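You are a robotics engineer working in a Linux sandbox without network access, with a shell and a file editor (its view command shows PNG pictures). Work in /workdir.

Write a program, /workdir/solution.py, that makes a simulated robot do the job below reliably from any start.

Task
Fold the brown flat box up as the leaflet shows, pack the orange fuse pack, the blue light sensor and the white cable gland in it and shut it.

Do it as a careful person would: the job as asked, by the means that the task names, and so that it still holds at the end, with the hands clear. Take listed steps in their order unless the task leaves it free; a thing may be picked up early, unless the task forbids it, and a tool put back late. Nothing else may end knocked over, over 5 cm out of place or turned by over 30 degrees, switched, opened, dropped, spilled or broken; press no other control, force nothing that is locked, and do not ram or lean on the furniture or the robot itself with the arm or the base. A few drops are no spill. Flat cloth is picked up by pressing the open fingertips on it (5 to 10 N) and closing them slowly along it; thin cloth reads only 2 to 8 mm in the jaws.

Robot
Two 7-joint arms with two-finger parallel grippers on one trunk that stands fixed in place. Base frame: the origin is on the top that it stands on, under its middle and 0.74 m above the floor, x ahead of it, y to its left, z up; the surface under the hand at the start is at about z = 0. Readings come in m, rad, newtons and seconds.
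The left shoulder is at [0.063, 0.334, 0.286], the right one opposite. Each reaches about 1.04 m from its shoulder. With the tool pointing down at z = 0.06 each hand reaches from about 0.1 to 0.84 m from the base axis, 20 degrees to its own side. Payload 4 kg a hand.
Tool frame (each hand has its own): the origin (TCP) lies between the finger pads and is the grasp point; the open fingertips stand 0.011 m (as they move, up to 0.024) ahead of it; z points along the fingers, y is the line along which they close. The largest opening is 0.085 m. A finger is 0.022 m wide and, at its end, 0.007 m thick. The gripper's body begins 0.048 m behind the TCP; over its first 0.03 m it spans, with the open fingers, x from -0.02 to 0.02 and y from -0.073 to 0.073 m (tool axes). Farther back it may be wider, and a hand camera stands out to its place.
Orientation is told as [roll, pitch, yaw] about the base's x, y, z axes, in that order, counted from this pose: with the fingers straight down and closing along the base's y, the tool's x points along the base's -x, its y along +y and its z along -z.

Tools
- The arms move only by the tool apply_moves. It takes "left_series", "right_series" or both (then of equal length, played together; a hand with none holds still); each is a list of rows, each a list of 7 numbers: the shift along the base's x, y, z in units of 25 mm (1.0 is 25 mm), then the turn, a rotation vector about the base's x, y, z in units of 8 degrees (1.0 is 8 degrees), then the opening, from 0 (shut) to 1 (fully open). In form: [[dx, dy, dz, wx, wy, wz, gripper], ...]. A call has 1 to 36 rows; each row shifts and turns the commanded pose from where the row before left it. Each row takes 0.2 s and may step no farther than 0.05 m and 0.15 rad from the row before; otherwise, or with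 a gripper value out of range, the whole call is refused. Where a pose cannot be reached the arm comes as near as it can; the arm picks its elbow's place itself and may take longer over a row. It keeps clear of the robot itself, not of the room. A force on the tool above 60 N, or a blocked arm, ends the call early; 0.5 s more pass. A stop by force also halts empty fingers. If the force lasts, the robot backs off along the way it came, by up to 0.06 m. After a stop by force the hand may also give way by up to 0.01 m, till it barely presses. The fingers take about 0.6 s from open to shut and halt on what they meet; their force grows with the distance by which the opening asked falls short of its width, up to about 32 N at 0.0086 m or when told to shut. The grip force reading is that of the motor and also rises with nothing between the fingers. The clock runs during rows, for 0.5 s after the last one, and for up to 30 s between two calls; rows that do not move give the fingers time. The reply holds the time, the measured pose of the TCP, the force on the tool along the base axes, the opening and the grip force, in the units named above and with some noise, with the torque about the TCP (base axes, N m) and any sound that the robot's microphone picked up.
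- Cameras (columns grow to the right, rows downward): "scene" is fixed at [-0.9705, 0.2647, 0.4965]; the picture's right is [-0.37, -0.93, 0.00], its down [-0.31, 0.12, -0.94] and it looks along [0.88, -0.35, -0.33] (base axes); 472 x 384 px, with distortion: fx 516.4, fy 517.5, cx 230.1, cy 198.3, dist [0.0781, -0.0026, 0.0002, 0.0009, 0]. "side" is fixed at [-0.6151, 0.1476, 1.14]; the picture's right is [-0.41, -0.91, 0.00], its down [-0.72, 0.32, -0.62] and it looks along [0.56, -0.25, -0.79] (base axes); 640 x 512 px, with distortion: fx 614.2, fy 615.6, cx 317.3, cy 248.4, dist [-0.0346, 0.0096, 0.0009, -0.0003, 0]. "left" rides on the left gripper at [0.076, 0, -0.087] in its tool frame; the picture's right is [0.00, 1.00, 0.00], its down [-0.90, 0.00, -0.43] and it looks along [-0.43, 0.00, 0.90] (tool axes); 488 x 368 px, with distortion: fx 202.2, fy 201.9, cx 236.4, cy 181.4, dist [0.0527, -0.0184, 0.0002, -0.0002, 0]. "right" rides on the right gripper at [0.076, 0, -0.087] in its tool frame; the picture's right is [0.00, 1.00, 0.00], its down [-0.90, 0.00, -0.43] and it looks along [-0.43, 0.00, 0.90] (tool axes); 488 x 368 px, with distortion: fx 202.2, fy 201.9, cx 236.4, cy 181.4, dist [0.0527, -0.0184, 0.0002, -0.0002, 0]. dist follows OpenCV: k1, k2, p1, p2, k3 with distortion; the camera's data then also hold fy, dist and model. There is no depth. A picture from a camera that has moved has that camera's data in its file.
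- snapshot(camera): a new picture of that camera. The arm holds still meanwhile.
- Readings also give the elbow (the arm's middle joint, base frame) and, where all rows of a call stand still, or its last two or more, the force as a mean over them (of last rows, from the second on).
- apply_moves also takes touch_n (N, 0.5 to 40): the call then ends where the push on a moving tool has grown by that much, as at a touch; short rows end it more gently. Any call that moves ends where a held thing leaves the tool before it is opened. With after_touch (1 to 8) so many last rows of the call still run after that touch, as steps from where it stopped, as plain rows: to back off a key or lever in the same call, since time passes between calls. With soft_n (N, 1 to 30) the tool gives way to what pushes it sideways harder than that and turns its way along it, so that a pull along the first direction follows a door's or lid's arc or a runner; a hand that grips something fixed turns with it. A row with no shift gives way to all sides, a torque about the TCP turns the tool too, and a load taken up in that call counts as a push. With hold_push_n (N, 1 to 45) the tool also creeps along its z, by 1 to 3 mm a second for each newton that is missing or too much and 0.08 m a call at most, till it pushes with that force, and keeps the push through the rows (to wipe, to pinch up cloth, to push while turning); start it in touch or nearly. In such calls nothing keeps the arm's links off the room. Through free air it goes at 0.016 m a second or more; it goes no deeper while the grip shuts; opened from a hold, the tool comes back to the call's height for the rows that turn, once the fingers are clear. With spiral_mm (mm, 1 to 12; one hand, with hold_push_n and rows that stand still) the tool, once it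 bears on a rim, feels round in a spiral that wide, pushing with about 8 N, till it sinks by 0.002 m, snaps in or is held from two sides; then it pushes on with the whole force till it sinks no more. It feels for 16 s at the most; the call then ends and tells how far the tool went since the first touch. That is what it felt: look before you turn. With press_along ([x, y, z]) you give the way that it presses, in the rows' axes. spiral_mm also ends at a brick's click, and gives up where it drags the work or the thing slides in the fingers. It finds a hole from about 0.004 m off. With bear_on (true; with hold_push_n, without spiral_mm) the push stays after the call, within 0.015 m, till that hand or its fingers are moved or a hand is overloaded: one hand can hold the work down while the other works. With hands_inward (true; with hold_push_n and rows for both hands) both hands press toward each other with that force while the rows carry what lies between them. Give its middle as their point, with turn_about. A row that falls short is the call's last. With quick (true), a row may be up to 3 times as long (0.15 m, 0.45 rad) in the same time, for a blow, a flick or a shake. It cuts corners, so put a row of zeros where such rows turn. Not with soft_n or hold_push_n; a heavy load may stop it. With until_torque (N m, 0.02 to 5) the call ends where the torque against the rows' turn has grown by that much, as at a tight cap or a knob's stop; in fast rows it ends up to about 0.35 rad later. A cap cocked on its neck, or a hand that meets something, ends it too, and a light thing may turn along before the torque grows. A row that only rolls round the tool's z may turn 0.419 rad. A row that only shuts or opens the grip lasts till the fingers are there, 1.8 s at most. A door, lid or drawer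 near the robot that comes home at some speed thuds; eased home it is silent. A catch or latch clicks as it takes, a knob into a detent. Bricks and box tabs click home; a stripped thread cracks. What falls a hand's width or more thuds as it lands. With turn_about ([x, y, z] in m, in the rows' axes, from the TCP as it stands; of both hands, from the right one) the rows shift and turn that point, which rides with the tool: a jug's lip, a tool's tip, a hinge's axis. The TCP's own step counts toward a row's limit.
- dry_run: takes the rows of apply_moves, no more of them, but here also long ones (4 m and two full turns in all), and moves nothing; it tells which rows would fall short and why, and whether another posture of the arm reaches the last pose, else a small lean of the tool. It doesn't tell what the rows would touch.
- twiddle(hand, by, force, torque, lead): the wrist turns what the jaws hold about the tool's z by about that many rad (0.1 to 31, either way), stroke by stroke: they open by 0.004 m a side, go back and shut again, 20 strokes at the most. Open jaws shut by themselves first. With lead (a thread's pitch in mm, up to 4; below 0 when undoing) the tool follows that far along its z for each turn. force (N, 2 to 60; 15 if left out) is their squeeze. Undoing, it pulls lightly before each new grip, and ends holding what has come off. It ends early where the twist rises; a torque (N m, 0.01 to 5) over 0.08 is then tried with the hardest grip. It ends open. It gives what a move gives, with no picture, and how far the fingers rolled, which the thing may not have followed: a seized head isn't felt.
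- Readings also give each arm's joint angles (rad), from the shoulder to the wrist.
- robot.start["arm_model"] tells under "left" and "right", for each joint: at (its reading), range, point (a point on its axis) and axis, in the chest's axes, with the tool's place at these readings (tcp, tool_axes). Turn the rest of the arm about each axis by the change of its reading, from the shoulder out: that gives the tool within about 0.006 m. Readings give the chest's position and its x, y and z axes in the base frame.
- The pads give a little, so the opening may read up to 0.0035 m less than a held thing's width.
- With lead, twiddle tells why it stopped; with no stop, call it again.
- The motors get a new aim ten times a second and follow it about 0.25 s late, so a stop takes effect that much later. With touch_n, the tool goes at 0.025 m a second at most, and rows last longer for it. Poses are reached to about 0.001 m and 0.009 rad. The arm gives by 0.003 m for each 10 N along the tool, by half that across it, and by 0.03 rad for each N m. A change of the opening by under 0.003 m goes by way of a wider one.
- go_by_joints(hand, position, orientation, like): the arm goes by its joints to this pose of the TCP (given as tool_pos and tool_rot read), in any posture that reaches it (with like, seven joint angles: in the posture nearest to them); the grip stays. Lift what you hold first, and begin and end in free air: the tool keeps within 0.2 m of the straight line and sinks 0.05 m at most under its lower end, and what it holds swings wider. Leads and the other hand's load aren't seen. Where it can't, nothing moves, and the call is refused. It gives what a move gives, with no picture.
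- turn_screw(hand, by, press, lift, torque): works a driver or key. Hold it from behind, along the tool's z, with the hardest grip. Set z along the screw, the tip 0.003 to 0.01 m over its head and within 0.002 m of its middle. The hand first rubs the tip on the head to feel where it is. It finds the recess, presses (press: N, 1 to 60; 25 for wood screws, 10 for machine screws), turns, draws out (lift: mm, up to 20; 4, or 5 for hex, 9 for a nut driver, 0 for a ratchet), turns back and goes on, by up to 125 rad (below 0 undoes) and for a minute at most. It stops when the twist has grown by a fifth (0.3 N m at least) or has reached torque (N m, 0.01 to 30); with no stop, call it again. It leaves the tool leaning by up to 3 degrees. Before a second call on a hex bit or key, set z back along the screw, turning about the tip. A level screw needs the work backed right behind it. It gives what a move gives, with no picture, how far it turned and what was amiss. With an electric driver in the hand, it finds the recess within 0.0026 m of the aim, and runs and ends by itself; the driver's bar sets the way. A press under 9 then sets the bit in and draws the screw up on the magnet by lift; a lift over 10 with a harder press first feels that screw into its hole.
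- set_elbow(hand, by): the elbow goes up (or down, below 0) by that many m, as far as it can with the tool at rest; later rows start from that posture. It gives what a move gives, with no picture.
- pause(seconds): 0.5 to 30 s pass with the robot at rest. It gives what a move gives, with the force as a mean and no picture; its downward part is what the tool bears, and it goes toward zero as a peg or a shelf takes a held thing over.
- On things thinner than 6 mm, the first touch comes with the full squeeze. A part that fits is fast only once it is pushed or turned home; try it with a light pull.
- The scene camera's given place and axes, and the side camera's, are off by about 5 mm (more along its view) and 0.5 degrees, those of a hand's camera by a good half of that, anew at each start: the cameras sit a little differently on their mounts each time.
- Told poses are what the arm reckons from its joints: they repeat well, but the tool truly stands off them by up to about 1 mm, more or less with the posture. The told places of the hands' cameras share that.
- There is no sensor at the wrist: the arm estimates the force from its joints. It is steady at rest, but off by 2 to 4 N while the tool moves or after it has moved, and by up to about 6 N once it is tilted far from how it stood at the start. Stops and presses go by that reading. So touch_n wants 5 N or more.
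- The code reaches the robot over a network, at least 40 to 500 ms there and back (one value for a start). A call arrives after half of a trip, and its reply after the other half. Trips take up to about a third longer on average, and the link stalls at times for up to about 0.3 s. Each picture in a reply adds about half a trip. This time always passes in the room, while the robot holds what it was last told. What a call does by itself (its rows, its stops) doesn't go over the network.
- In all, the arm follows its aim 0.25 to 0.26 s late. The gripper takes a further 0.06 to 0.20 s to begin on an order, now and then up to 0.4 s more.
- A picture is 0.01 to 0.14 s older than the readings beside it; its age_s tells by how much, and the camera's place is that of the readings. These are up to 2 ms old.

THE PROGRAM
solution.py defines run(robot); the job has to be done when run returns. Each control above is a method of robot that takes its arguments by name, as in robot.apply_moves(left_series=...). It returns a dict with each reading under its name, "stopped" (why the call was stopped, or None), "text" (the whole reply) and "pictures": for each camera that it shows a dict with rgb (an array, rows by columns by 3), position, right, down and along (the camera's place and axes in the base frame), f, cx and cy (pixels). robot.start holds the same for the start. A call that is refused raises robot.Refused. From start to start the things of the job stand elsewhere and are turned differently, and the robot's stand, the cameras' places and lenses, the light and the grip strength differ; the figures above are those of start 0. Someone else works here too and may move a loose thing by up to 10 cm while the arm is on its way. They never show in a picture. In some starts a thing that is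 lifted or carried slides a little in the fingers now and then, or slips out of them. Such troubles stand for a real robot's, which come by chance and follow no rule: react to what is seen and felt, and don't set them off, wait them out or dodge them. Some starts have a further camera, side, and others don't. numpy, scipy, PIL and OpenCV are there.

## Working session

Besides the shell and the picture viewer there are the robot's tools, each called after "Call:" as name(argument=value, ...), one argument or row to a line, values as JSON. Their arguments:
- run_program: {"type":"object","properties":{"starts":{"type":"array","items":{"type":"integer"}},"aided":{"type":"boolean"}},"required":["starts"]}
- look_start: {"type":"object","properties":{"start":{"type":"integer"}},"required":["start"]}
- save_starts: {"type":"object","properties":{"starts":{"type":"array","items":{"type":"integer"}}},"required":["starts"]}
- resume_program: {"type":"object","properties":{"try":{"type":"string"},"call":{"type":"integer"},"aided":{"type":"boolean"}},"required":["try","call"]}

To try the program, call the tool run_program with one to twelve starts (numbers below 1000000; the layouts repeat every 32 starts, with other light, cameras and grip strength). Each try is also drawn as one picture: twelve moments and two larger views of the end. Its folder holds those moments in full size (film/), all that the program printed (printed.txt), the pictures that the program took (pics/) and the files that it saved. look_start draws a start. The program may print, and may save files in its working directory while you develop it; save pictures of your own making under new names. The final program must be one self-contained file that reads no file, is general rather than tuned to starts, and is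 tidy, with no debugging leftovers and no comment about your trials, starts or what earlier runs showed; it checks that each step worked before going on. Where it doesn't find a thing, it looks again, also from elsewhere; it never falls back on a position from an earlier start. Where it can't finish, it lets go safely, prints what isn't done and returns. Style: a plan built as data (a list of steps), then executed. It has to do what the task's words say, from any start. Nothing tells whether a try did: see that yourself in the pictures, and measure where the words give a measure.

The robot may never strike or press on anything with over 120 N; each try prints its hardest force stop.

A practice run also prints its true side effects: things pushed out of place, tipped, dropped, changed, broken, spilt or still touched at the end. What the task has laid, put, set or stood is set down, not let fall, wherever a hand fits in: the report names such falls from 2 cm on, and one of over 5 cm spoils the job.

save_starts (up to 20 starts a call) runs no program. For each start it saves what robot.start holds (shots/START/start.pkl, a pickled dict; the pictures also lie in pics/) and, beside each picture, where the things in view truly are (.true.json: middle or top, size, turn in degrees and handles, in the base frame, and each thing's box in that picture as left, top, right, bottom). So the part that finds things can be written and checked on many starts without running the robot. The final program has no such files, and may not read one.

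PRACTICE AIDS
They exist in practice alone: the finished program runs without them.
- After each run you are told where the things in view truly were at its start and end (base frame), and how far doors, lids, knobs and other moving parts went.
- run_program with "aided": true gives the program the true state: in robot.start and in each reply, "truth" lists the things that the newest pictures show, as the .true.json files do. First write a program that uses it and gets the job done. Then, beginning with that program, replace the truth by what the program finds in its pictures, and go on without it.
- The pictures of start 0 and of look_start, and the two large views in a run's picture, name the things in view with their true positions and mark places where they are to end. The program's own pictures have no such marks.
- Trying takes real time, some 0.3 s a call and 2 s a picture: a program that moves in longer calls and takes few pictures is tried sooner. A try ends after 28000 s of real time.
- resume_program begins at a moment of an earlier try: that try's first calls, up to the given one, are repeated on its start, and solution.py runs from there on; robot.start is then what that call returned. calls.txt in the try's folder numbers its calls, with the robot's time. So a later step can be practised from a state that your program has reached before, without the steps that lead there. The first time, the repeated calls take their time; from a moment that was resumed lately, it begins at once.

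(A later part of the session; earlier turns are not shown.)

View /workdir/pics/s.png

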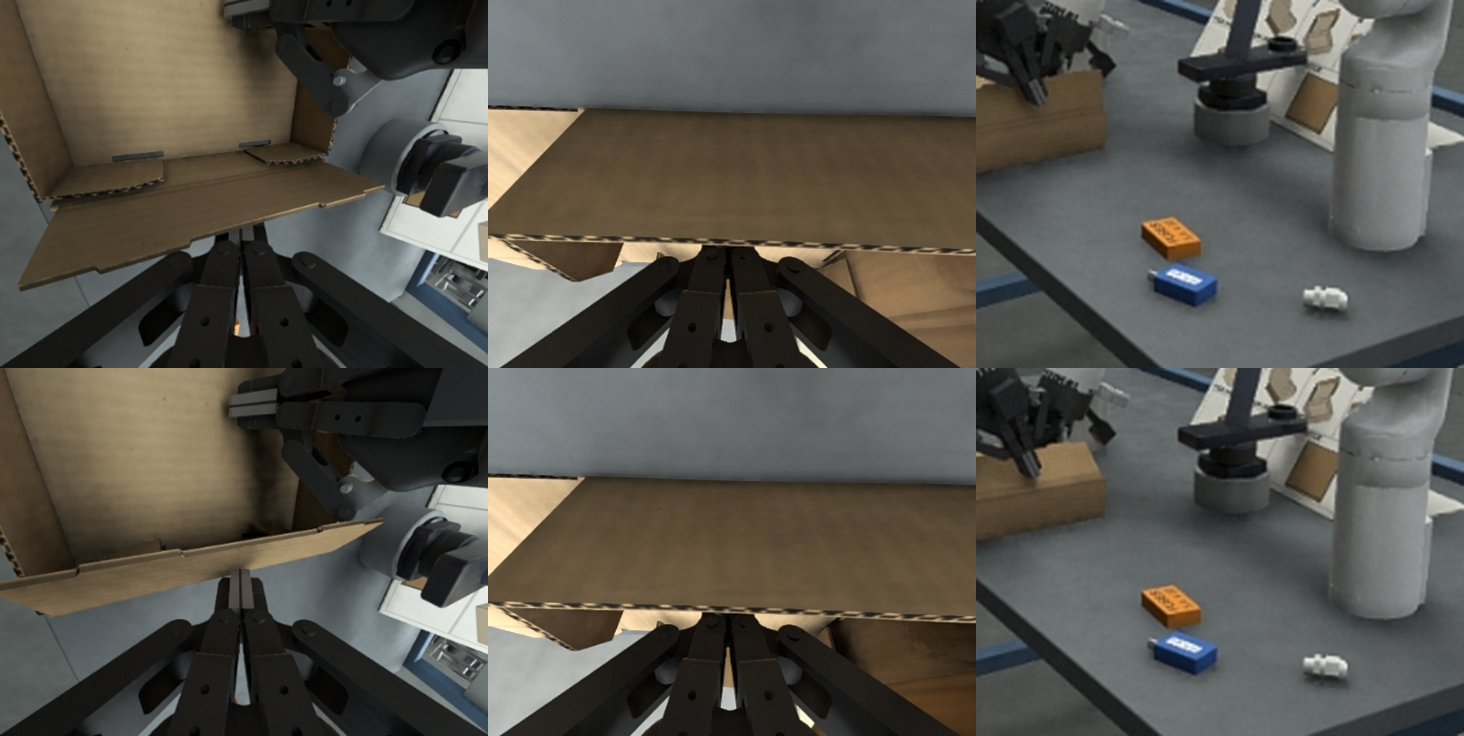

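```bash
cd /workdir && ls && wc -l src/*.py && cat src/7_steps.py
```

```text
__pycache__
build
crop.py
dev.py
devjob.py
eh.py
el.py
ep.py
ev.py
f13.txt
f5.txt
f8.txt
f_a.txt
f_b.txt
fake.py
fake1.txt
fall.txt
kin.py
lastlog
lay.py
main.py
main_057.py
main_063.py
mech.py
mkrooms.py
pics
probe.py
rooms.pkl
runs
seg
sheet
shots
solution.py
src
stages.py
start0
t1.py
t10.py
t11.py
t12.py
t2.py
t3.py
t4.py
t5.py
t6.py
t7.py
t8.py
t9.py
tab.py
tmp.png
tv.py
vis.py
   235 src/1_geometry.py
   133 src/2_arms.py
   395 src/3_vision.py
   270 src/4_planner.py
   171 src/5_robot.py
   389 src/6_job.py
   483 src/7_steps.py
    81 src/8_plan.py
  2157 total


# ---------------------------------------------------------------- ways of holding the hand

HOVER = 115
GRIP_HEIGHT = 4.5
SWAYS = (0, -12, 12, -25, 25)


def standing(*states):
    """Points of the card that is off the bench in any of these states."""
    points = np.vstack([card_points(angles) for angles in states])
    return points[points[:, 2] > 8]


def planar(root, out, camera, sway):
    """Poses in the upright plane along a level direction: how far out, how high, the outward tilt, the opening.

    With the camera in that plane, the point meant is on the fingertips' inward edge; else it is their middle.
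    """
    upright, edge = turn(out, sway) @ facing(camera), -11 * (camera @ out) * X
    rise = abs(sin(sway)) * (7 if edge.any() else 11)

    def pose(r, z, tilt=0, opening=0):
        return tip_at(root + out * r + Z * (z + rise), lean(out, tilt) @ upright, opening, edge)

    return pose


def in_plane(root, out, cameras, sways=SWAYS, offsets=(0,)):
    return [Style(planar(root + offset * np.cross(Z, out), out, camera, sway), abs(sway) / 150 + abs(offset) / 300)
            for camera in cameras for sway in sways for offset in offsets]


def span(inner, outer):
    """Plane coordinates that put the two open fingertips at two points of the plane."""
    (r0, z0), (r1, z1) = inner, outer
    return (r0 + r1) / 2, (z0 + z1) / 2, np.degrees(np.arctan2(z0 - z1, r1 - r0)), np.hypot(r1 - r0, z1 - z0)


def outer_tip(r, z, tilt, opening):
    """Plane coordinates that put the outer one of the open fingertips at a point."""
    return r - opening / 2 * cos(tilt), z + opening / 2 * sin(tilt), tilt, opening


def pressing(spot, spread, tilts):
    """Styles that set the shut fingertips on the card near a spot, the hand leaning any way."""
    def style(azimuth, tilt, roll):
        away = spin(azimuth) @ X
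        axes = lean(away, tilt) @ facing(spin(azimuth + roll) @ X)
        point = spot + spread * away + Z * (CARD + np.abs(axes[2, :2]) @ (11, 7))
        return Style(lambda z, shift=ORIGIN: tip_at(point + Z * z + shift, axes), tilt / 250 + 0.03 * bool(roll))

    return [style(*option) for option in grid(np.arange(0, 360, 30), tilts, (0, 90, 180, 270))
            if option[1] or not option[2]]


@cache
def holding(y, spread_x, spread_y, *states):
    """The role of holding the box down near a point of its middle line."""
    return Role(pressing(y * Y, np.array([spread_x, spread_y, 0]), (15, 27, 38)), [(HOVER,), (50,), (0,)],
                standing(*[dict(state) for state in states]), touching=0, margin=4)


def hold_down(holder, newtons):
    holder.arms.holder = holder.hand
    holder.go((70,), speed=20)
    holder.feel((14,))
    holder.tare()
    holder.go((-2,), speed=5)
    holder.press(newtons)


def let_go(holder):
    holder.go((4,), speed=8)
    holder.go(holder.hover, speed=25)


# ---------------------------------------------------------------- moving the things

def lifting(part, ends, card):
    """The role of taking a part from one place to another; a height of None is just clear of the card."""
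    width = part.size[1]

    def style(side, tilt, half_turn, bow):
        axes = lean(X, tilt) @ facing(side * X)
        twist = wrap(ends[1][2] - ends[0][2] + half_turn)

        def place(share):
            across = unit(np.cross(Z, ends[1] - ends[0]))
            return (between(ends[0], ends[1] + Z * (half_turn - twist), share) + share * twist * Z
                    + bow * sin(180 * share) * across)

        def pose(share, z, opening):
            if z is None:
                near = [place(s)[:2] for s in np.clip(share + np.linspace(-1, 1, 7) / 6, 0, 1)]
                z = 18 + card[cdist(card[:, :2], near).min(1) < 62, 2].max(initial=16)
            return tip_at(Z * (z + 11 * abs(sin(tilt))), axes, width)._replace(opening=opening).at(place(share))

        return Style(pose, abs(tilt) / 100 + abs(bow) / 800 + abs(twist) / 1200)

    keys = [(0, HOVER, width + 44), (0, GRIP_HEIGHT, width + 24), *[(share, None, 0) for share in np.linspace(0, 1, 7)],
            (1, GRIP_HEIGHT + CARD, width + 14), (1, HOVER, width + 14)]
    options = grid((1, -1), (0, -15, 15, -30, 30), (0, 180), (0, -130, 130))
    return Role([style(*option) for option in options], keys, card[card[:, 2] > 8])


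def holds(hand):
    return hand.arms.pose(hand.hand).opening > 10


def hold_fast(hand, path, speed):
    """Moves a hand that has to have something in its fingers before and after."""
    if holds(hand):
        hand.go(*path, speed=speed)
    if not holds(hand):
        raise Trouble("the fingers are empty")


def set_down(hand, share, level):
    """Sets what a lifting hand holds down on a level at one end of its way, and draws the hand clear."""
    low = GRIP_HEIGHT + level + 0.5
    hold_fast(hand, [(share, None, 0), (share, low + 14, 0)], 10)
    hold_fast(hand, [(share, low, 0)], 4)
    hand.arms.carrying, opening = False, hand.arms.pose(hand.hand).opening + 14
    hand.go((share, low, opening))
    hand.go((share, 30, opening), speed=8)
    hand.go((share, HOVER, opening), speed=20)


def handles(job):
    """The walls that stand to be gripped, each with its outward direction and its distance from the middle."""
    walls = {"left side": (-X, 96.5), "right side": (X, 96.5), "front wall": (-Y, 78)}
    return {name: wall for name, wall in walls.items() if job.angles.get(name, 0) > 70}


def sliding(job, target):
    """The role that slides the box to a place: by a wall that stands, or with a fingertip on the flat blank."""
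    goal = np.r_[to_local(job.place, target * [1, 1, 0])[:2], wrap(target[2] - job.place[2])]
    if not handles(job):
        stroke = unit(goal * [1, 1, 0]) * min(170, norm(goal[:2]) / 0.55)
        styles = [style for y in (0, 205) for style in pressing(y * Y - stroke / 4, 0, (0, 20, 35))]
        return Role(styles, [(HOVER,), (0,), (0, stroke / 2), (0, stroke), (HOVER, stroke)])

    def carried(style, slant):
        def pose(z, opening, share):
            grip = style.pose(z * sin(slant), z * cos(slant), slant)
            return grip._replace(opening=opening).at(between(ORIGIN, goal, share))

        return Style(pose, style.cost)

    styles = [carried(style, 90 - job.angles[name]) for name, (out, r) in handles(job).items()
              for style in in_plane(out * r, out, (np.cross(Z, out), np.cross(out, Z)))]
    return Role(styles, [(HOVER, 36, 0), (22, 36, 0), (22, 0, 1 / 3), (22, 0, 2 / 3), (22, 30, 1), (HOVER, 30, 1)])


def drag_blank(job, target):
    """The flat blank follows a pressed fingertip about half the way, so it takes several strokes."""
    for _ in range(10):
        if norm((target - job.place)[:2]) < 15:
            return
        target = np.r_[target[:2], job.place[2]]
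        role = sliding(job, target)
        finger, = job.begin([role], between(job.place, target, np.linspace(0, 1, 6)[:, None]))
        stroke = spin(job.place[2]) @ role.keys[-1][1]
        hold_down(finger, 10)
        job.arms.move({finger.hand: [job.arms.aim[finger.hand].shifted(stroke)]}, 9)
        finger.go((20, role.keys[-1][1]), role.keys[-1], speed=20)
        job.place = job.place + 0.55 * stroke
        if not job.glance([finger.hand]):
            job.find_box()


def carry_box(job, target):
    start = job.place
    hand, = job.begin([sliding(job, target)], between(start, target, np.linspace(0, 1, 7)[:, None]))
    hand.go((70, 36, 0), speed=20)
    hand.feel((22, 36, 0))
    hand.go((22, 0, 0))
    hand.go(*[(22, 0, share) for share in np.linspace(0, 1, 9)[1:]], speed=14)
    hand.go((22, 30, 1))
    hand.go((HOVER, 30, 1), speed=15)
    job.place = job.place + target - start
    if not job.glance([hand.hand]):
        job.find_box()


# ---------------------------------------------------------------- folding

SIDES_UP = {"left side": 87, "right side": 87}
EARS_IN = {**SIDES_UP, **{f"{side} {end} ear": 84 for side in SIDES for end in ENDS}}
TRAY = {name: 90 for name in [*EARS_IN, "front wall", "wall top", "inner wall"]}
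WINGS_UP = {**TRAY, "left wing": 96, "right wing": 96}
LID_READY = {**WINGS_UP, "flap": 60, "back wall": 37}


def frozen(angles):
    return tuple(angles.items())


def bear_on_edges(fingers, edges, newtons):
    """Sets fingertips on the bench outside edges of the card and pushes in with a force; gives how deep each aims.

    Each finger's frame is moved to where it feels its edge.
    """
    start = max(edges) + 8
    together(fingers, [[(start, 70)]] * len(fingers), 20)
    together(fingers, [[(start, 6)]] * len(fingers), **FEELING)
    for finger in fingers:
        finger.tare()
    outward = [finger.way((0, 0), (1, 0)) for finger in fingers]
    depths = np.full(len(fingers), 0.45 * newtons)
    together(fingers, [[(start, -2), (r, -2)] for r in edges - depths], 5)
    for _ in range(4):
        force = np.mean([finger.force() @ out for finger, out in zip(fingers, outward)])
        if force > 0.9 * newtons or depths.max() >= MOST_GIVE:
            break
        gives = np.array([max(3, finger.give() @ out) for finger, out in zip(fingers, outward)])
        depths = np.minimum(depths + gives * (newtons / max(force, 0.4 * newtons) - 1), MOST_GIVE)
        together(fingers, [[(r, -2)] for r in edges - depths], 4)
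    offsets = np.clip([finger.give() @ out for finger, out in zip(fingers, outward)] - depths, -10, 10)
    for finger, offset, out in zip(fingers, offsets, outward):
        finger.place = finger.place + offset * out
    return depths + offsets


def on_arc(width, depth, angle, newtons):
    """Where a fingertip aims that lifts a panel's edge to an angle and keeps pushing along the panel."""
    slant = max(0, angle - 10)
    return width * cos(angle) - depth * cos(slant), width * sin(angle) - 2 - 0.42 * newtons * sin(slant)


def prise_up(fingers, flat, width, newtons):
    """Starts flat panels folding by pushing on their edges and lifting, then gets the fingers under them.

    A finger whose panel is up already only braces the box at that panel's foot.
    """
    if any(flat):
        depths = bear_on_edges(fingers, np.where(flat, width, CARD / 2), newtons)
        together(fingers, [[on_arc(width, depth, angle, newtons) if lies else (CARD / 2 - depth * (1 - angle / 40), -2)
                            for angle in range(5, 41, 5)] for lies, depth in zip(flat, depths)], 3)
        fingers[0].arms.pause(2)
        together(fingers, [[(width - 8, 27), (width + 9, 30)]] * len(fingers), 8)
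    together(fingers, [[(width + 9, 30), (width + 9, 1), (width - 7, 1)]] * len(fingers), 8)


def crease(finger, width, angle, seconds):
    """Pushes a started panel upright and on to an angle, and holds it there for the crease to set."""
    rising = [(width * cos(a) - 7, 1 + width * (sin(a) - sin(15)) - max(0, a - 45) / 5.5) for a in (25, 35, 45, 60, 75, 90)]
    beyond = [((19 + a / 10) * cos(a), CARD / 2 + (19 + a / 10) * sin(a)) for a in (*range(120, angle - 5, 21), angle)]
    finger.go(*rising, *beyond, speed=6)
    finger.arms.pause(seconds)
    finger.go(*beyond[-2::-1], (-3, 31), (14, 30), speed=10)


@cache
def edge_roles(hinge, y, width, state):
    keys = [(width + 8, HOVER), (width + 8, -2), (-3, 2), (-30, 15), (20, HOVER)]
    return tuple(Role(in_plane(np.array([sx * hinge, y, 0]), sx * X, (X, -X)), keys, standing(dict(state)))
                 for sx in SIDES.values())


def fold_pair(job, roles, panel, width, newtons, angle):
    """Folds two opposite panels up; the hands push against each other, so the blank stays where it is."""
    fingers = job.begin(roles)
    prise_up(fingers, [f"{side} {panel}" not in job.angles for side in SIDES], width, newtons)
    first, second = fingers
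    crease(first, width, angle, 5)
    first.go((14, 2), (-3, 2), speed=10)
    crease(second, width, angle, 5)
    together(fingers, [[(25, 30), (25, HOVER)]] * 2, 20)


@cache
def ear_roles(side, end, *states):
    """One hand holds the floor down; the other's fingertip circles the ear's hinge, then nudges the side upright."""
    sx, sy = SIDES[side], ENDS[end]

    def circling(axes, radius, climb, cost):
        def pose(angle, z=0, off_side=None):
            if off_side is not None:
                return tip_at((sx * (98 + np.abs(axes[0, :2]) @ (11, 7) + off_side), sy * 64, z), axes)
            r, height = radius - 6 * climb * np.clip(angle / 90, 0, 1), 14 + 22 * climb * np.clip(angle / 55, 0, 1)
            return tip_at((sx * (97 - r * sin(angle)), sy * (78 + r * cos(angle)), max(z, height)), axes)

        return Style(pose, cost)

    styles = [circling(lean(sx * X, 6) @ lean(sy * Y, tilt) @ facing(camera), 42, 0, abs(tilt - 20) / 150)
              for tilt in (5, 14, 24, 34) for camera in (X, -X)]
    styles += [circling(lean(sx * X, 18) @ lean(-sy * Y, 27) @ facing(camera), 52, 1, 0.25) for camera in (Y, -Y)]
    others = [name for name in PANELS if name != f"{side} {end} ear"]
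    card = np.vstack([card_points(dict(state), others) for state in states])
    return (holding(0, 35, 30, *states),
            Role(styles, [(-50, HOVER), (-50,), (40,), (130,), (0, 36, 0), (0, HOVER, 15)], card[card[:, 2] > 8]))


def fold_ear(job, roles):
    holder, finger = job.begin(roles)
    hold_down(holder, 16)
    finger.go((-50, 70), speed=20)
    finger.feel((-50,))
    finger.go(*[(angle,) for angle in (-20, 0, 25, 45, 70, 90, 105, 120, 130)], speed=8)
    job.arms.pause(5)
    finger.go((100,), (70,), (35, 36), (0, 36), (-50, 36), (0, 36, 18), speed=18)
    finger.go((0, 36, -4), (0, 36, -4), (0, 36, -4), speed=6)
    finger.go((0, 36, 15), (0, HOVER, 15), speed=20)
    let_go(holder)


LIFT = [(101 * cos(a) - 51, 101 * sin(a) - 6.5) for a in (12, 20, 30, 45, 60, 75, 90, 104)]
CURL = [(r - 132.6, z) for r, z in ((112, 88), (112, 70), (76, 71), (64, 64), (61, 54), (61, 46))]
FLATTEN = [(r - 132.6, z) for r, z in ((58, 64), (41, 64), (41, 46), (36, 38))]
RAISE = [outer_tip(81.6 + 44 * cos(a) + 1.5 * sin(a), 1.5 + 44 * sin(a) - 1.5 * cos(a), 35, OPEN)
         for a in (40, 55, 70, 80, 86)]
CATCH = outer_tip(85, 46, 45, OPEN)
ROLL = [outer_tip(*tip) for tip in ((82, 47, 45, 42), (81, 42, 35, 42), (81, 38, 22, 42), (81, 32, 14, 42), (81, 26, 8, 42),
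                                    (81, 19, 0, 35), (86, 12, -8, 35), (84, 12, -5, 25), (82, 12, -2, 18), (81, 12, 0, 11))]


@cache
def front_roles(across):
    """One hand holds the floor down while the other works on the front wall, its fingers across or along it."""
    if across:
        keys = [outer_tip(128, HOVER, 35, OPEN), outer_tip(128, 24, 35, OPEN), CATCH, ROLL[0], ROLL[2], ROLL[6],
                (78, HOVER, 0, 30)]
        worker = Role(in_plane(ORIGIN, -Y, (X, -X), (0, -10, 10, -20, 20)), keys)
    else:
        keys = [(64, HOVER), (64, -2), LIFT[3], LIFT[-1], FLATTEN[-1], (0, HOVER)]
        worker = Role(in_plane(-132.6 * Y, -Y, (Y, -Y)), keys, standing(EARS_IN))
    return holding(25, 25, 15, frozen(EARS_IN)), worker


def curl_front(job, roles):
    """Raises the front wall, then creases the wall top by pushing so near it that the inner wall stays straight."""
    holder, finger = job.begin(roles)
    hold_down(holder, 30)
    prise_up([finger], [not {"front wall", "wall top"} & set(job.angles)], 55.9, 19)
    finger.go(*LIFT, speed=5)
    job.arms.pause(2)
    finger.go(*CURL, speed=4)
    job.arms.pause(2)
    finger.go(*FLATTEN, speed=5)
    job.arms.pause(5)
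    finger.go(FLATTEN[1], (-50, 100), (0, HOVER), speed=10)
    let_go(holder)


def lock_front(job, roles):
    """The outer finger raises the front wall, the inner one rolls the inner wall down; a press sets the tabs."""
    holder, hand = job.begin(roles)
    hold_down(holder, 27)
    hand.feel(outer_tip(128, 24, 35, OPEN))
    hand.go(*RAISE, CATCH)
    hand.tare()
    for k, coordinates in enumerate(ROLL):
        hand.go(coordinates)
        if norm(hand.force()) > 42 or job.arms.pose(hand.hand).opening > coordinates[3] + 9:
            hand.go(*ROLL[k::-1], CATCH)
            raise Trouble("the inner wall jams")
    hand.go(outer_tip(79, 12, 0, 0))
    hand.go(outer_tip(81.5, 12, 0, 7))
    hand.go(outer_tip(81.5, -4, 0, 7), speed=3)
    job.arms.pause(1)
    hand.go((78, 7, 0, 28))
    hand.go((78, 72, 0, 28), speed=15)
    hand.go((78, 72))
    hand.tare()
    hand.go((78, 50), speed=5)
    hand.press(32)
    job.arms.pause(1)
    hand.go((78, 60), (78, HOVER), speed=15)
    let_go(holder)
    if job.arms.clicks:
        job.angles.update({"wall top": 90, "inner wall": 90})


@cache
def flap_roles():
    keys = [(52, HOVER), (52, -2), (-16, 28), (30, HOVER)]
    return (holding(200, 15, 15, frozen(WINGS_UP)),
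            Role(in_plane(285.2 * Y, Y, (Y, -Y), offsets=(0, -30, 30)), keys, standing(WINGS_UP)))


def fold_flap(job, roles):
    """The flap is left well short of square: its spring is what keeps the lid shut."""
    holder, finger = job.begin(roles)
    hold_down(holder, 32)
    prise_up([finger], ["flap" not in job.angles], 43.8, 19)
    crease(finger, 43.8, 122, 4)
    finger.go((30, HOVER), speed=20)
    let_go(holder)


@cache
def back_wall_roles():
    """A grip on the front wall that tips the tray over the back wall's crease, drawing it forward as it goes."""
    hinge = np.array([0, 81.6, CARD / 2])

    def tipping(style, draw):
        def pose(z, opening, angle=0, lift=0):
            grip, R = style.pose(0, z), turn(X, -angle)
            return Pose(hinge + R @ (grip.point - hinge) - Y * draw * min(1, angle / 40) + Z * lift, R @ grip.axes, opening)

        return Style(pose, style.cost)

    styles = [tipping(style, draw) for style in in_plane(-78 * Y, -Y, (X, -X), SWAYS + (-35, 35)) for draw in (0, 75, 150)]
    return Role(styles, [(HOVER, 28), (14, 28), (14, 0, 20), (14, 0, 40), (14, 0, 66), (14, 0, 92)]),


def fold_back_wall(job, roles):
    hand, = job.begin(roles)
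    hand.go((70, 28), speed=20)
    hand.feel((14, 28))
    hand.go((14, 0))
    angles = (5, 10, 15, 20, 30, 40, 50, 60, 70, 80, 92)
    hand.go(*[(14, 0, angle, -2) for angle in angles], speed=18)
    job.arms.pause(5)
    hand.go(*[(14, 0, angle, 1) for angle in angles[-2::-1]], (14, 0), speed=22)
    hand.go((14, 28))
    hand.go((HOVER, 28), speed=15)


# ---------------------------------------------------------------- packing and shutting

def packing_roles(job, name):
    """What packing asks of the box's place: a hand that can pick the part up has to reach the part's slot."""
    slot = np.array(PARTS[name].slot, float)
    role = lifting(PARTS[name], [slot, slot], card_points(LID_READY))
    pick = lifting(PARTS[name], [job.parts[name]] * 2, np.zeros((0, 3)))
    role.hands = [hand for hand in HANDS if job.room.rough_ease(pick, hand, ORIGIN[None]).max() > 0.1] or HANDS
    return role,


def pack(job, _, name):
    """Sets a part down in its slot, by way of a spot on the bench if need be, and looks whether it lies in the box."""
    def slot():
        x, y, yaw = PARTS[name].slot
        return job.place + spin(job.place[2]) @ (x, y, yaw)

    if not job.plan_lift(name, [job.parts[name], slot()]):
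        job.park(name, dots(()), [slot()])
    hand = job.shift_part(name, slot, True)
    if not job.note_parts([job.view(hand)], [name], 40):
        job.find_again(name)
    if (np.abs(to_local(job.place, job.parts[name])[:2]) < (80, 66)).all():
        job.packed.add(name)


def on_lid(angle, r):
    """In the back plane, the point r along the lid's outside when it stands so far open."""
    return 81.6 - r * cos(angle) + 1.5 * sin(angle), 52.5 + r * sin(angle) + 1.5 * cos(angle)


SWING = [(81.6 + r * cos(a), r * sin(a) - 3, 25) for a, r in ((40, 192), (48, 190), (60, 185), (75, 180), (90, 175),
                                                              (100, 172), (108, 168), (116, 163), (124, 157), (132, 151))]


@cache
def shutting_roles():
    rear = [(290, 215, 25), (290, 100, 25), SWING[2], SWING[-1], span(on_lid(30, 62), (84, 38)),
            span(on_lid(-6, 62), (84, 28)), span(on_lid(40, 62), (110, 70))]
    front = [(125, HOVER, 30, OPEN), (84, 38, 30, OPEN), (125, 110, 40, OPEN), (58, 75, 40, OPEN)]
    return (Role(in_plane(ORIGIN, Y, (X, -X)), rear), Role(in_plane(ORIGIN, -Y, (-Y,), (0, -8, 8)), front))


def shut_lid(job, roles):
    """The rear hand swings the lid over and presses it home; the front one stops the box, then tucks the flap in."""
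    rear, front = job.begin(roles)
    front.feel((100, 38, 30, OPEN))
    front.go((84, 38, 30, OPEN))
    rear.go((290, 100, 25), (255, 105, 25), *SWING, speed=12)
    near, far = np.array(on_lid(30, 62)), np.array(on_lid(30, 110))
    rear.go(span(far, far + (4, -3)), span(far, far + (57, -40)), span(near, near + (62, -42)), span(near, (84, 38)), speed=8)
    front.go((125, 50, 40, OPEN), (125, 110, 40, OPEN), speed=20)
    rear.go(span(on_lid(22, 62), (84, 36)), speed=8)
    front.go(*[(r, z, 40, OPEN) for r, z in ((88, 100), (76, 90), (68, 80), (58, 75))], speed=8)
    together([rear, front], [[span(on_lid(angle, 62), (84, z)) for angle, z in ((16, 34), (10, 32), (4, 30))],
                             [(r, z, 40, OPEN) for r, z in ((59, 74), (66, 70), (72, 67))]], 4)
    front.go((100, 80, 40, OPEN), speed=8)
    rear.go(span(on_lid(-6, 62), (84, 28)), speed=6)
    job.arms.pause(3)
    rear.go(span(on_lid(3, 62), (88, 32)), span(on_lid(40, 62), (110, 70)), span((30, 170), (100, 140)), speed=10)
    front.go((140, HOVER + 20, 40, OPEN), speed=20)
```

```bash
cd /workdir && cat src/1_geometry.py
```

```text
"""Folds the flat box, packs the fuse pack, the light sensor and the cable gland into it and shuts it.

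Lengths are in mm, angles in degrees, joint angles in rad. A "place" is (x, y, yaw) on the bench.
The box frame has its origin under the middle of the floor, the front wall at -y and the lid at +y.
The job is the list PLAN at the end of this file.
"""
import itertools
import re
from contextlib import suppress
from functools import cache, partial
from typing import Callable, NamedTuple

import cv2
import numpy as np
from scipy.spatial import cKDTree
from scipy.spatial.distance import cdist
from scipy.spatial.transform import Rotation

X, Y, Z = np.eye(3)
ORIGIN = np.zeros(3)


class Trouble(Exception):
    """A step could not be done as planned."""


class Refusal(Trouble):
    """The robot would not do a call, and nothing has moved."""


# ---------------------------------------------------------------- geometry

def sin(angle):
    return np.sin(np.radians(angle))


def cos(angle):
    return np.cos(np.radians(angle))


def norm(v):
    return np.linalg.norm(v, axis=-1)


def unit(v):
    v = np.asarray(v, float)
    return v / np.maximum(norm(v), 1e-9)[..., None]


def wrap(angle):
    return (angle + 180) % 360 - 180


def grid(*axes):
    """All combinations of the values on the axes, one to a row."""
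    return np.stack(np.meshgrid(*axes, indexing="ij"), -1).reshape(-1, len(axes)).astype(float)


def turn(axis, angle):
    return cv2.Rodrigues(unit(axis) * np.radians(angle))[0]


def about(axis, rad):
    """Rotations about the y (1) or z (2) axis, for an array of angles."""
    i, j = (axis + 1) % 3, (axis + 2) % 3
    R = np.zeros(np.shape(rad) + (3, 3))
    R[..., axis, axis] = 1
    R[..., i, i] = R[..., j, j] = np.cos(rad)
    R[..., j, i] = np.sin(rad)
    R[..., i, j] = -R[..., j, i]
    return R


def spin(yaw):
    return about(2, np.radians(yaw))


def flipped(R):
    return np.swapaxes(R, -1, -2)


def rotvec(R):
    return Rotation.from_matrix(R.reshape(-1, 3, 3)).as_rotvec().reshape(R.shape[:-1])


def to_world(place, points):
    """Points (n, 3) of a frame that stands at a place (3) or at many places (..., 3)."""
    place = np.asarray(place, float)
    return points @ spin(-place[..., 2]) + (place * [1, 1, 0])[..., None, :]


def to_local(place, points):
    place = np.asarray(place, float)
    return (points - place * [1, 1, 0]) @ spin(place[2])


def rim(corners, step):
    """Points along the edges of a closed polygon, each with its edge's direction."""
    points, ways = [], []
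    for a, b in zip(corners, np.roll(corners, -1, 0)):
        n = max(1, int(norm(b - a) / step))
        points.append(a + np.outer((np.arange(n) + 0.5) / n, b - a))
        ways.append(np.tile(unit(b - a), (n, 1)))
    return np.vstack(points), np.vstack(ways)


def between(start, end, share):
    """The place a share of the way from one place to another, turning the short way round."""
    return start + np.concatenate([(end - start)[..., :2], wrap(end - start)[..., 2:]], -1) * share


class Balls(NamedTuple):
    """Bodies made of balls: centres (..., n, 3) and radii (n)."""
    centres: np.ndarray
    radii: np.ndarray

    def gap(self, other):
        """The least gap between each of these bodies and one other body."""
        gaps = cdist(self.centres.reshape(-1, 3), other.centres) - other.radii
        return (gaps.min(1, initial=np.inf).reshape(self.centres.shape[:-1]) - self.radii).min(-1)


def joined(bodies):
    return Balls(np.concatenate([b.centres for b in bodies], -2), np.concatenate([b.radii for b in bodies]))


def dots(points, radius=0.0):
    return Balls(np.reshape(points, (-1, 3)), np.full(np.size(points) // 3, radius))


# ---------------------------------------------------------------- the things

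CARD = 3.0
WALL_TOP = 54.0
BENCH_HALF = np.array([650.0, 360.0])
LEAFLET_FACE = np.array([[-210, -96.5, 0], [210, -96.5, 0], [210, 56, 265], [-210, 56, 265]])
LEAFLET = np.vstack([LEAFLET_FACE, [[-210, 96.5, 0], [210, 96.5, 0]]])


class Part(NamedTuple):
    """A thing to pack: its length, width and height as it lies, and its place in the box."""
    size: tuple
    slot: tuple


PARTS = {"orange fuse pack": Part((62, 38, 17), (-42, -2, 0)), "blue light sensor": Part((50, 36, 18), (42, -2, 0)),
         "white cable gland": Part((38, 21, 20), (0, 41, 90))}


class Panel:
    """A convex piece of the blank, hinged to its parent along its first edge."""

    def __init__(self, parent, outline):
        corners = np.c_[np.array(outline, float), np.full(len(outline), CARD / 2)]
        self.parent, self.corners = parent, corners
        winding = np.sign(np.cross(corners[1] - corners[0], corners[2] - corners[1])[2])
        edges = unit(np.roll(corners, -1, 0) - corners) * winding
        self.axis = edges[0]
        self.normals = np.vstack([np.cross(edges, Z), Z, -Z])
        self.offsets = np.r_[(self.normals[:-2] * corners).sum(1), CARD, 0]
        self.rim, ways = rim(corners, 7)
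        self.outward = np.cross(ways * winding, Z)
        self.on_hinge = np.abs((self.rim - corners[0]) @ self.normals[0]) < 0.1
        low, high = corners.min(0), corners.max(0)
        inner = grid(np.arange(low[0] + 11, high[0], 22), np.arange(low[1] + 11, high[1], 22), [CARD / 2])
        self.inner = inner[(inner @ self.normals.T < self.offsets).all(1)]


def blank():
    def strip(parent, half, start, end):
        return Panel(parent, [(-half, start), (half, start), (half, end), (-half, end)])

    panels = {
        "floor": strip(None, 96.5, -81.6, 81.6),
        "front wall": strip("floor", 98, -81.6, -132.6),
        "wall top": strip("front wall", 97, -132.6, -139.4),
        "inner wall": strip("wall top", 93, -139.4, -188.5),
        "back wall": strip("floor", 98, 81.6, 132.4),
        "lid": strip("back wall", 92.2, 132.4, 285.2),
        "flap": Panel("lid", [(-88, 285.2), (88, 285.2), (76, 329), (-76, 329)]),
    }
    wing = np.array([(92.2, 279), (92.2, 137), (108, 144), (121, 155), (131, 169), (136, 185), (136, 261)])
    ear = np.array([(99.5, 78.2), (146, 78.2), (146, 117.2), (136, 136.7), (99.5, 136.7)])
    side = np.array([(96.5, -78.2), (96.5, 78.2), (148, 78.2), (148, -78.2)])
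    for name, sx in SIDES.items():
        panels[f"{name} side"] = Panel("floor", side * [sx, 1])
        panels[f"{name} wing"] = Panel("lid", wing * [sx, 1])
        for end, sy in ENDS.items():
            panels[f"{name} {end} ear"] = Panel(f"{name} side", ear * [sx, sy])
    return panels


SIDES = {"left": -1, "right": 1}
ENDS = {"front": -1, "back": 1}
PANELS = blank()


def fold(angles, place=(0, 0, 0)):
    """For each panel the rotation and shift that take its flat points to where they are."""
    frames = {"floor": (spin(place[2]), np.array([place[0], place[1], 0.0]))}
    for name, panel in PANELS.items():
        if panel.parent:
            R, t = frames[panel.parent]
            if angles.get(name):
                Q = turn(panel.axis, angles[name])
                R, t = R @ Q, t + R @ (panel.corners[0] - Q @ panel.corners[0])
            frames[name] = R, t
    return frames


def card_points(angles, names=PANELS):
    """Points all over the named panels, in the box frame."""
    frames = fold(angles)
    return np.vstack([np.vstack([PANELS[n].rim[::2], PANELS[n].corners, PANELS[n].inner]) @ frames[n][0].T
                      + frames[n][1] for n in names])


def branch(name):
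    """A panel and all that hang on it."""
    return [name] + [n for child, panel in PANELS.items() if panel.parent == name for n in branch(child)]


def cast(origin, rays, frames, names=PANELS):
    """The number of the first panel that each ray meets (-1 for none) and how far away it is."""
    label, depth = np.full(len(rays), -1), np.full(len(rays), np.inf)
    for i, (name, panel) in enumerate(PANELS.items()):
        if name in names:
            R, t = frames[name]
            slope = (panel.normals @ R.T) @ rays.T
            slope[np.abs(slope) < 1e-9] = 1e-9
            reach = (panel.offsets - panel.normals @ R.T @ (origin - t))[:, None] / slope
            enter = np.where(slope < 0, reach, 0).max(0)
            hit = (enter < np.where(slope > 0, reach, np.inf).min(0)) & (enter < depth)
            label[hit], depth[hit] = i, enter[hit]
    return label, depth
```

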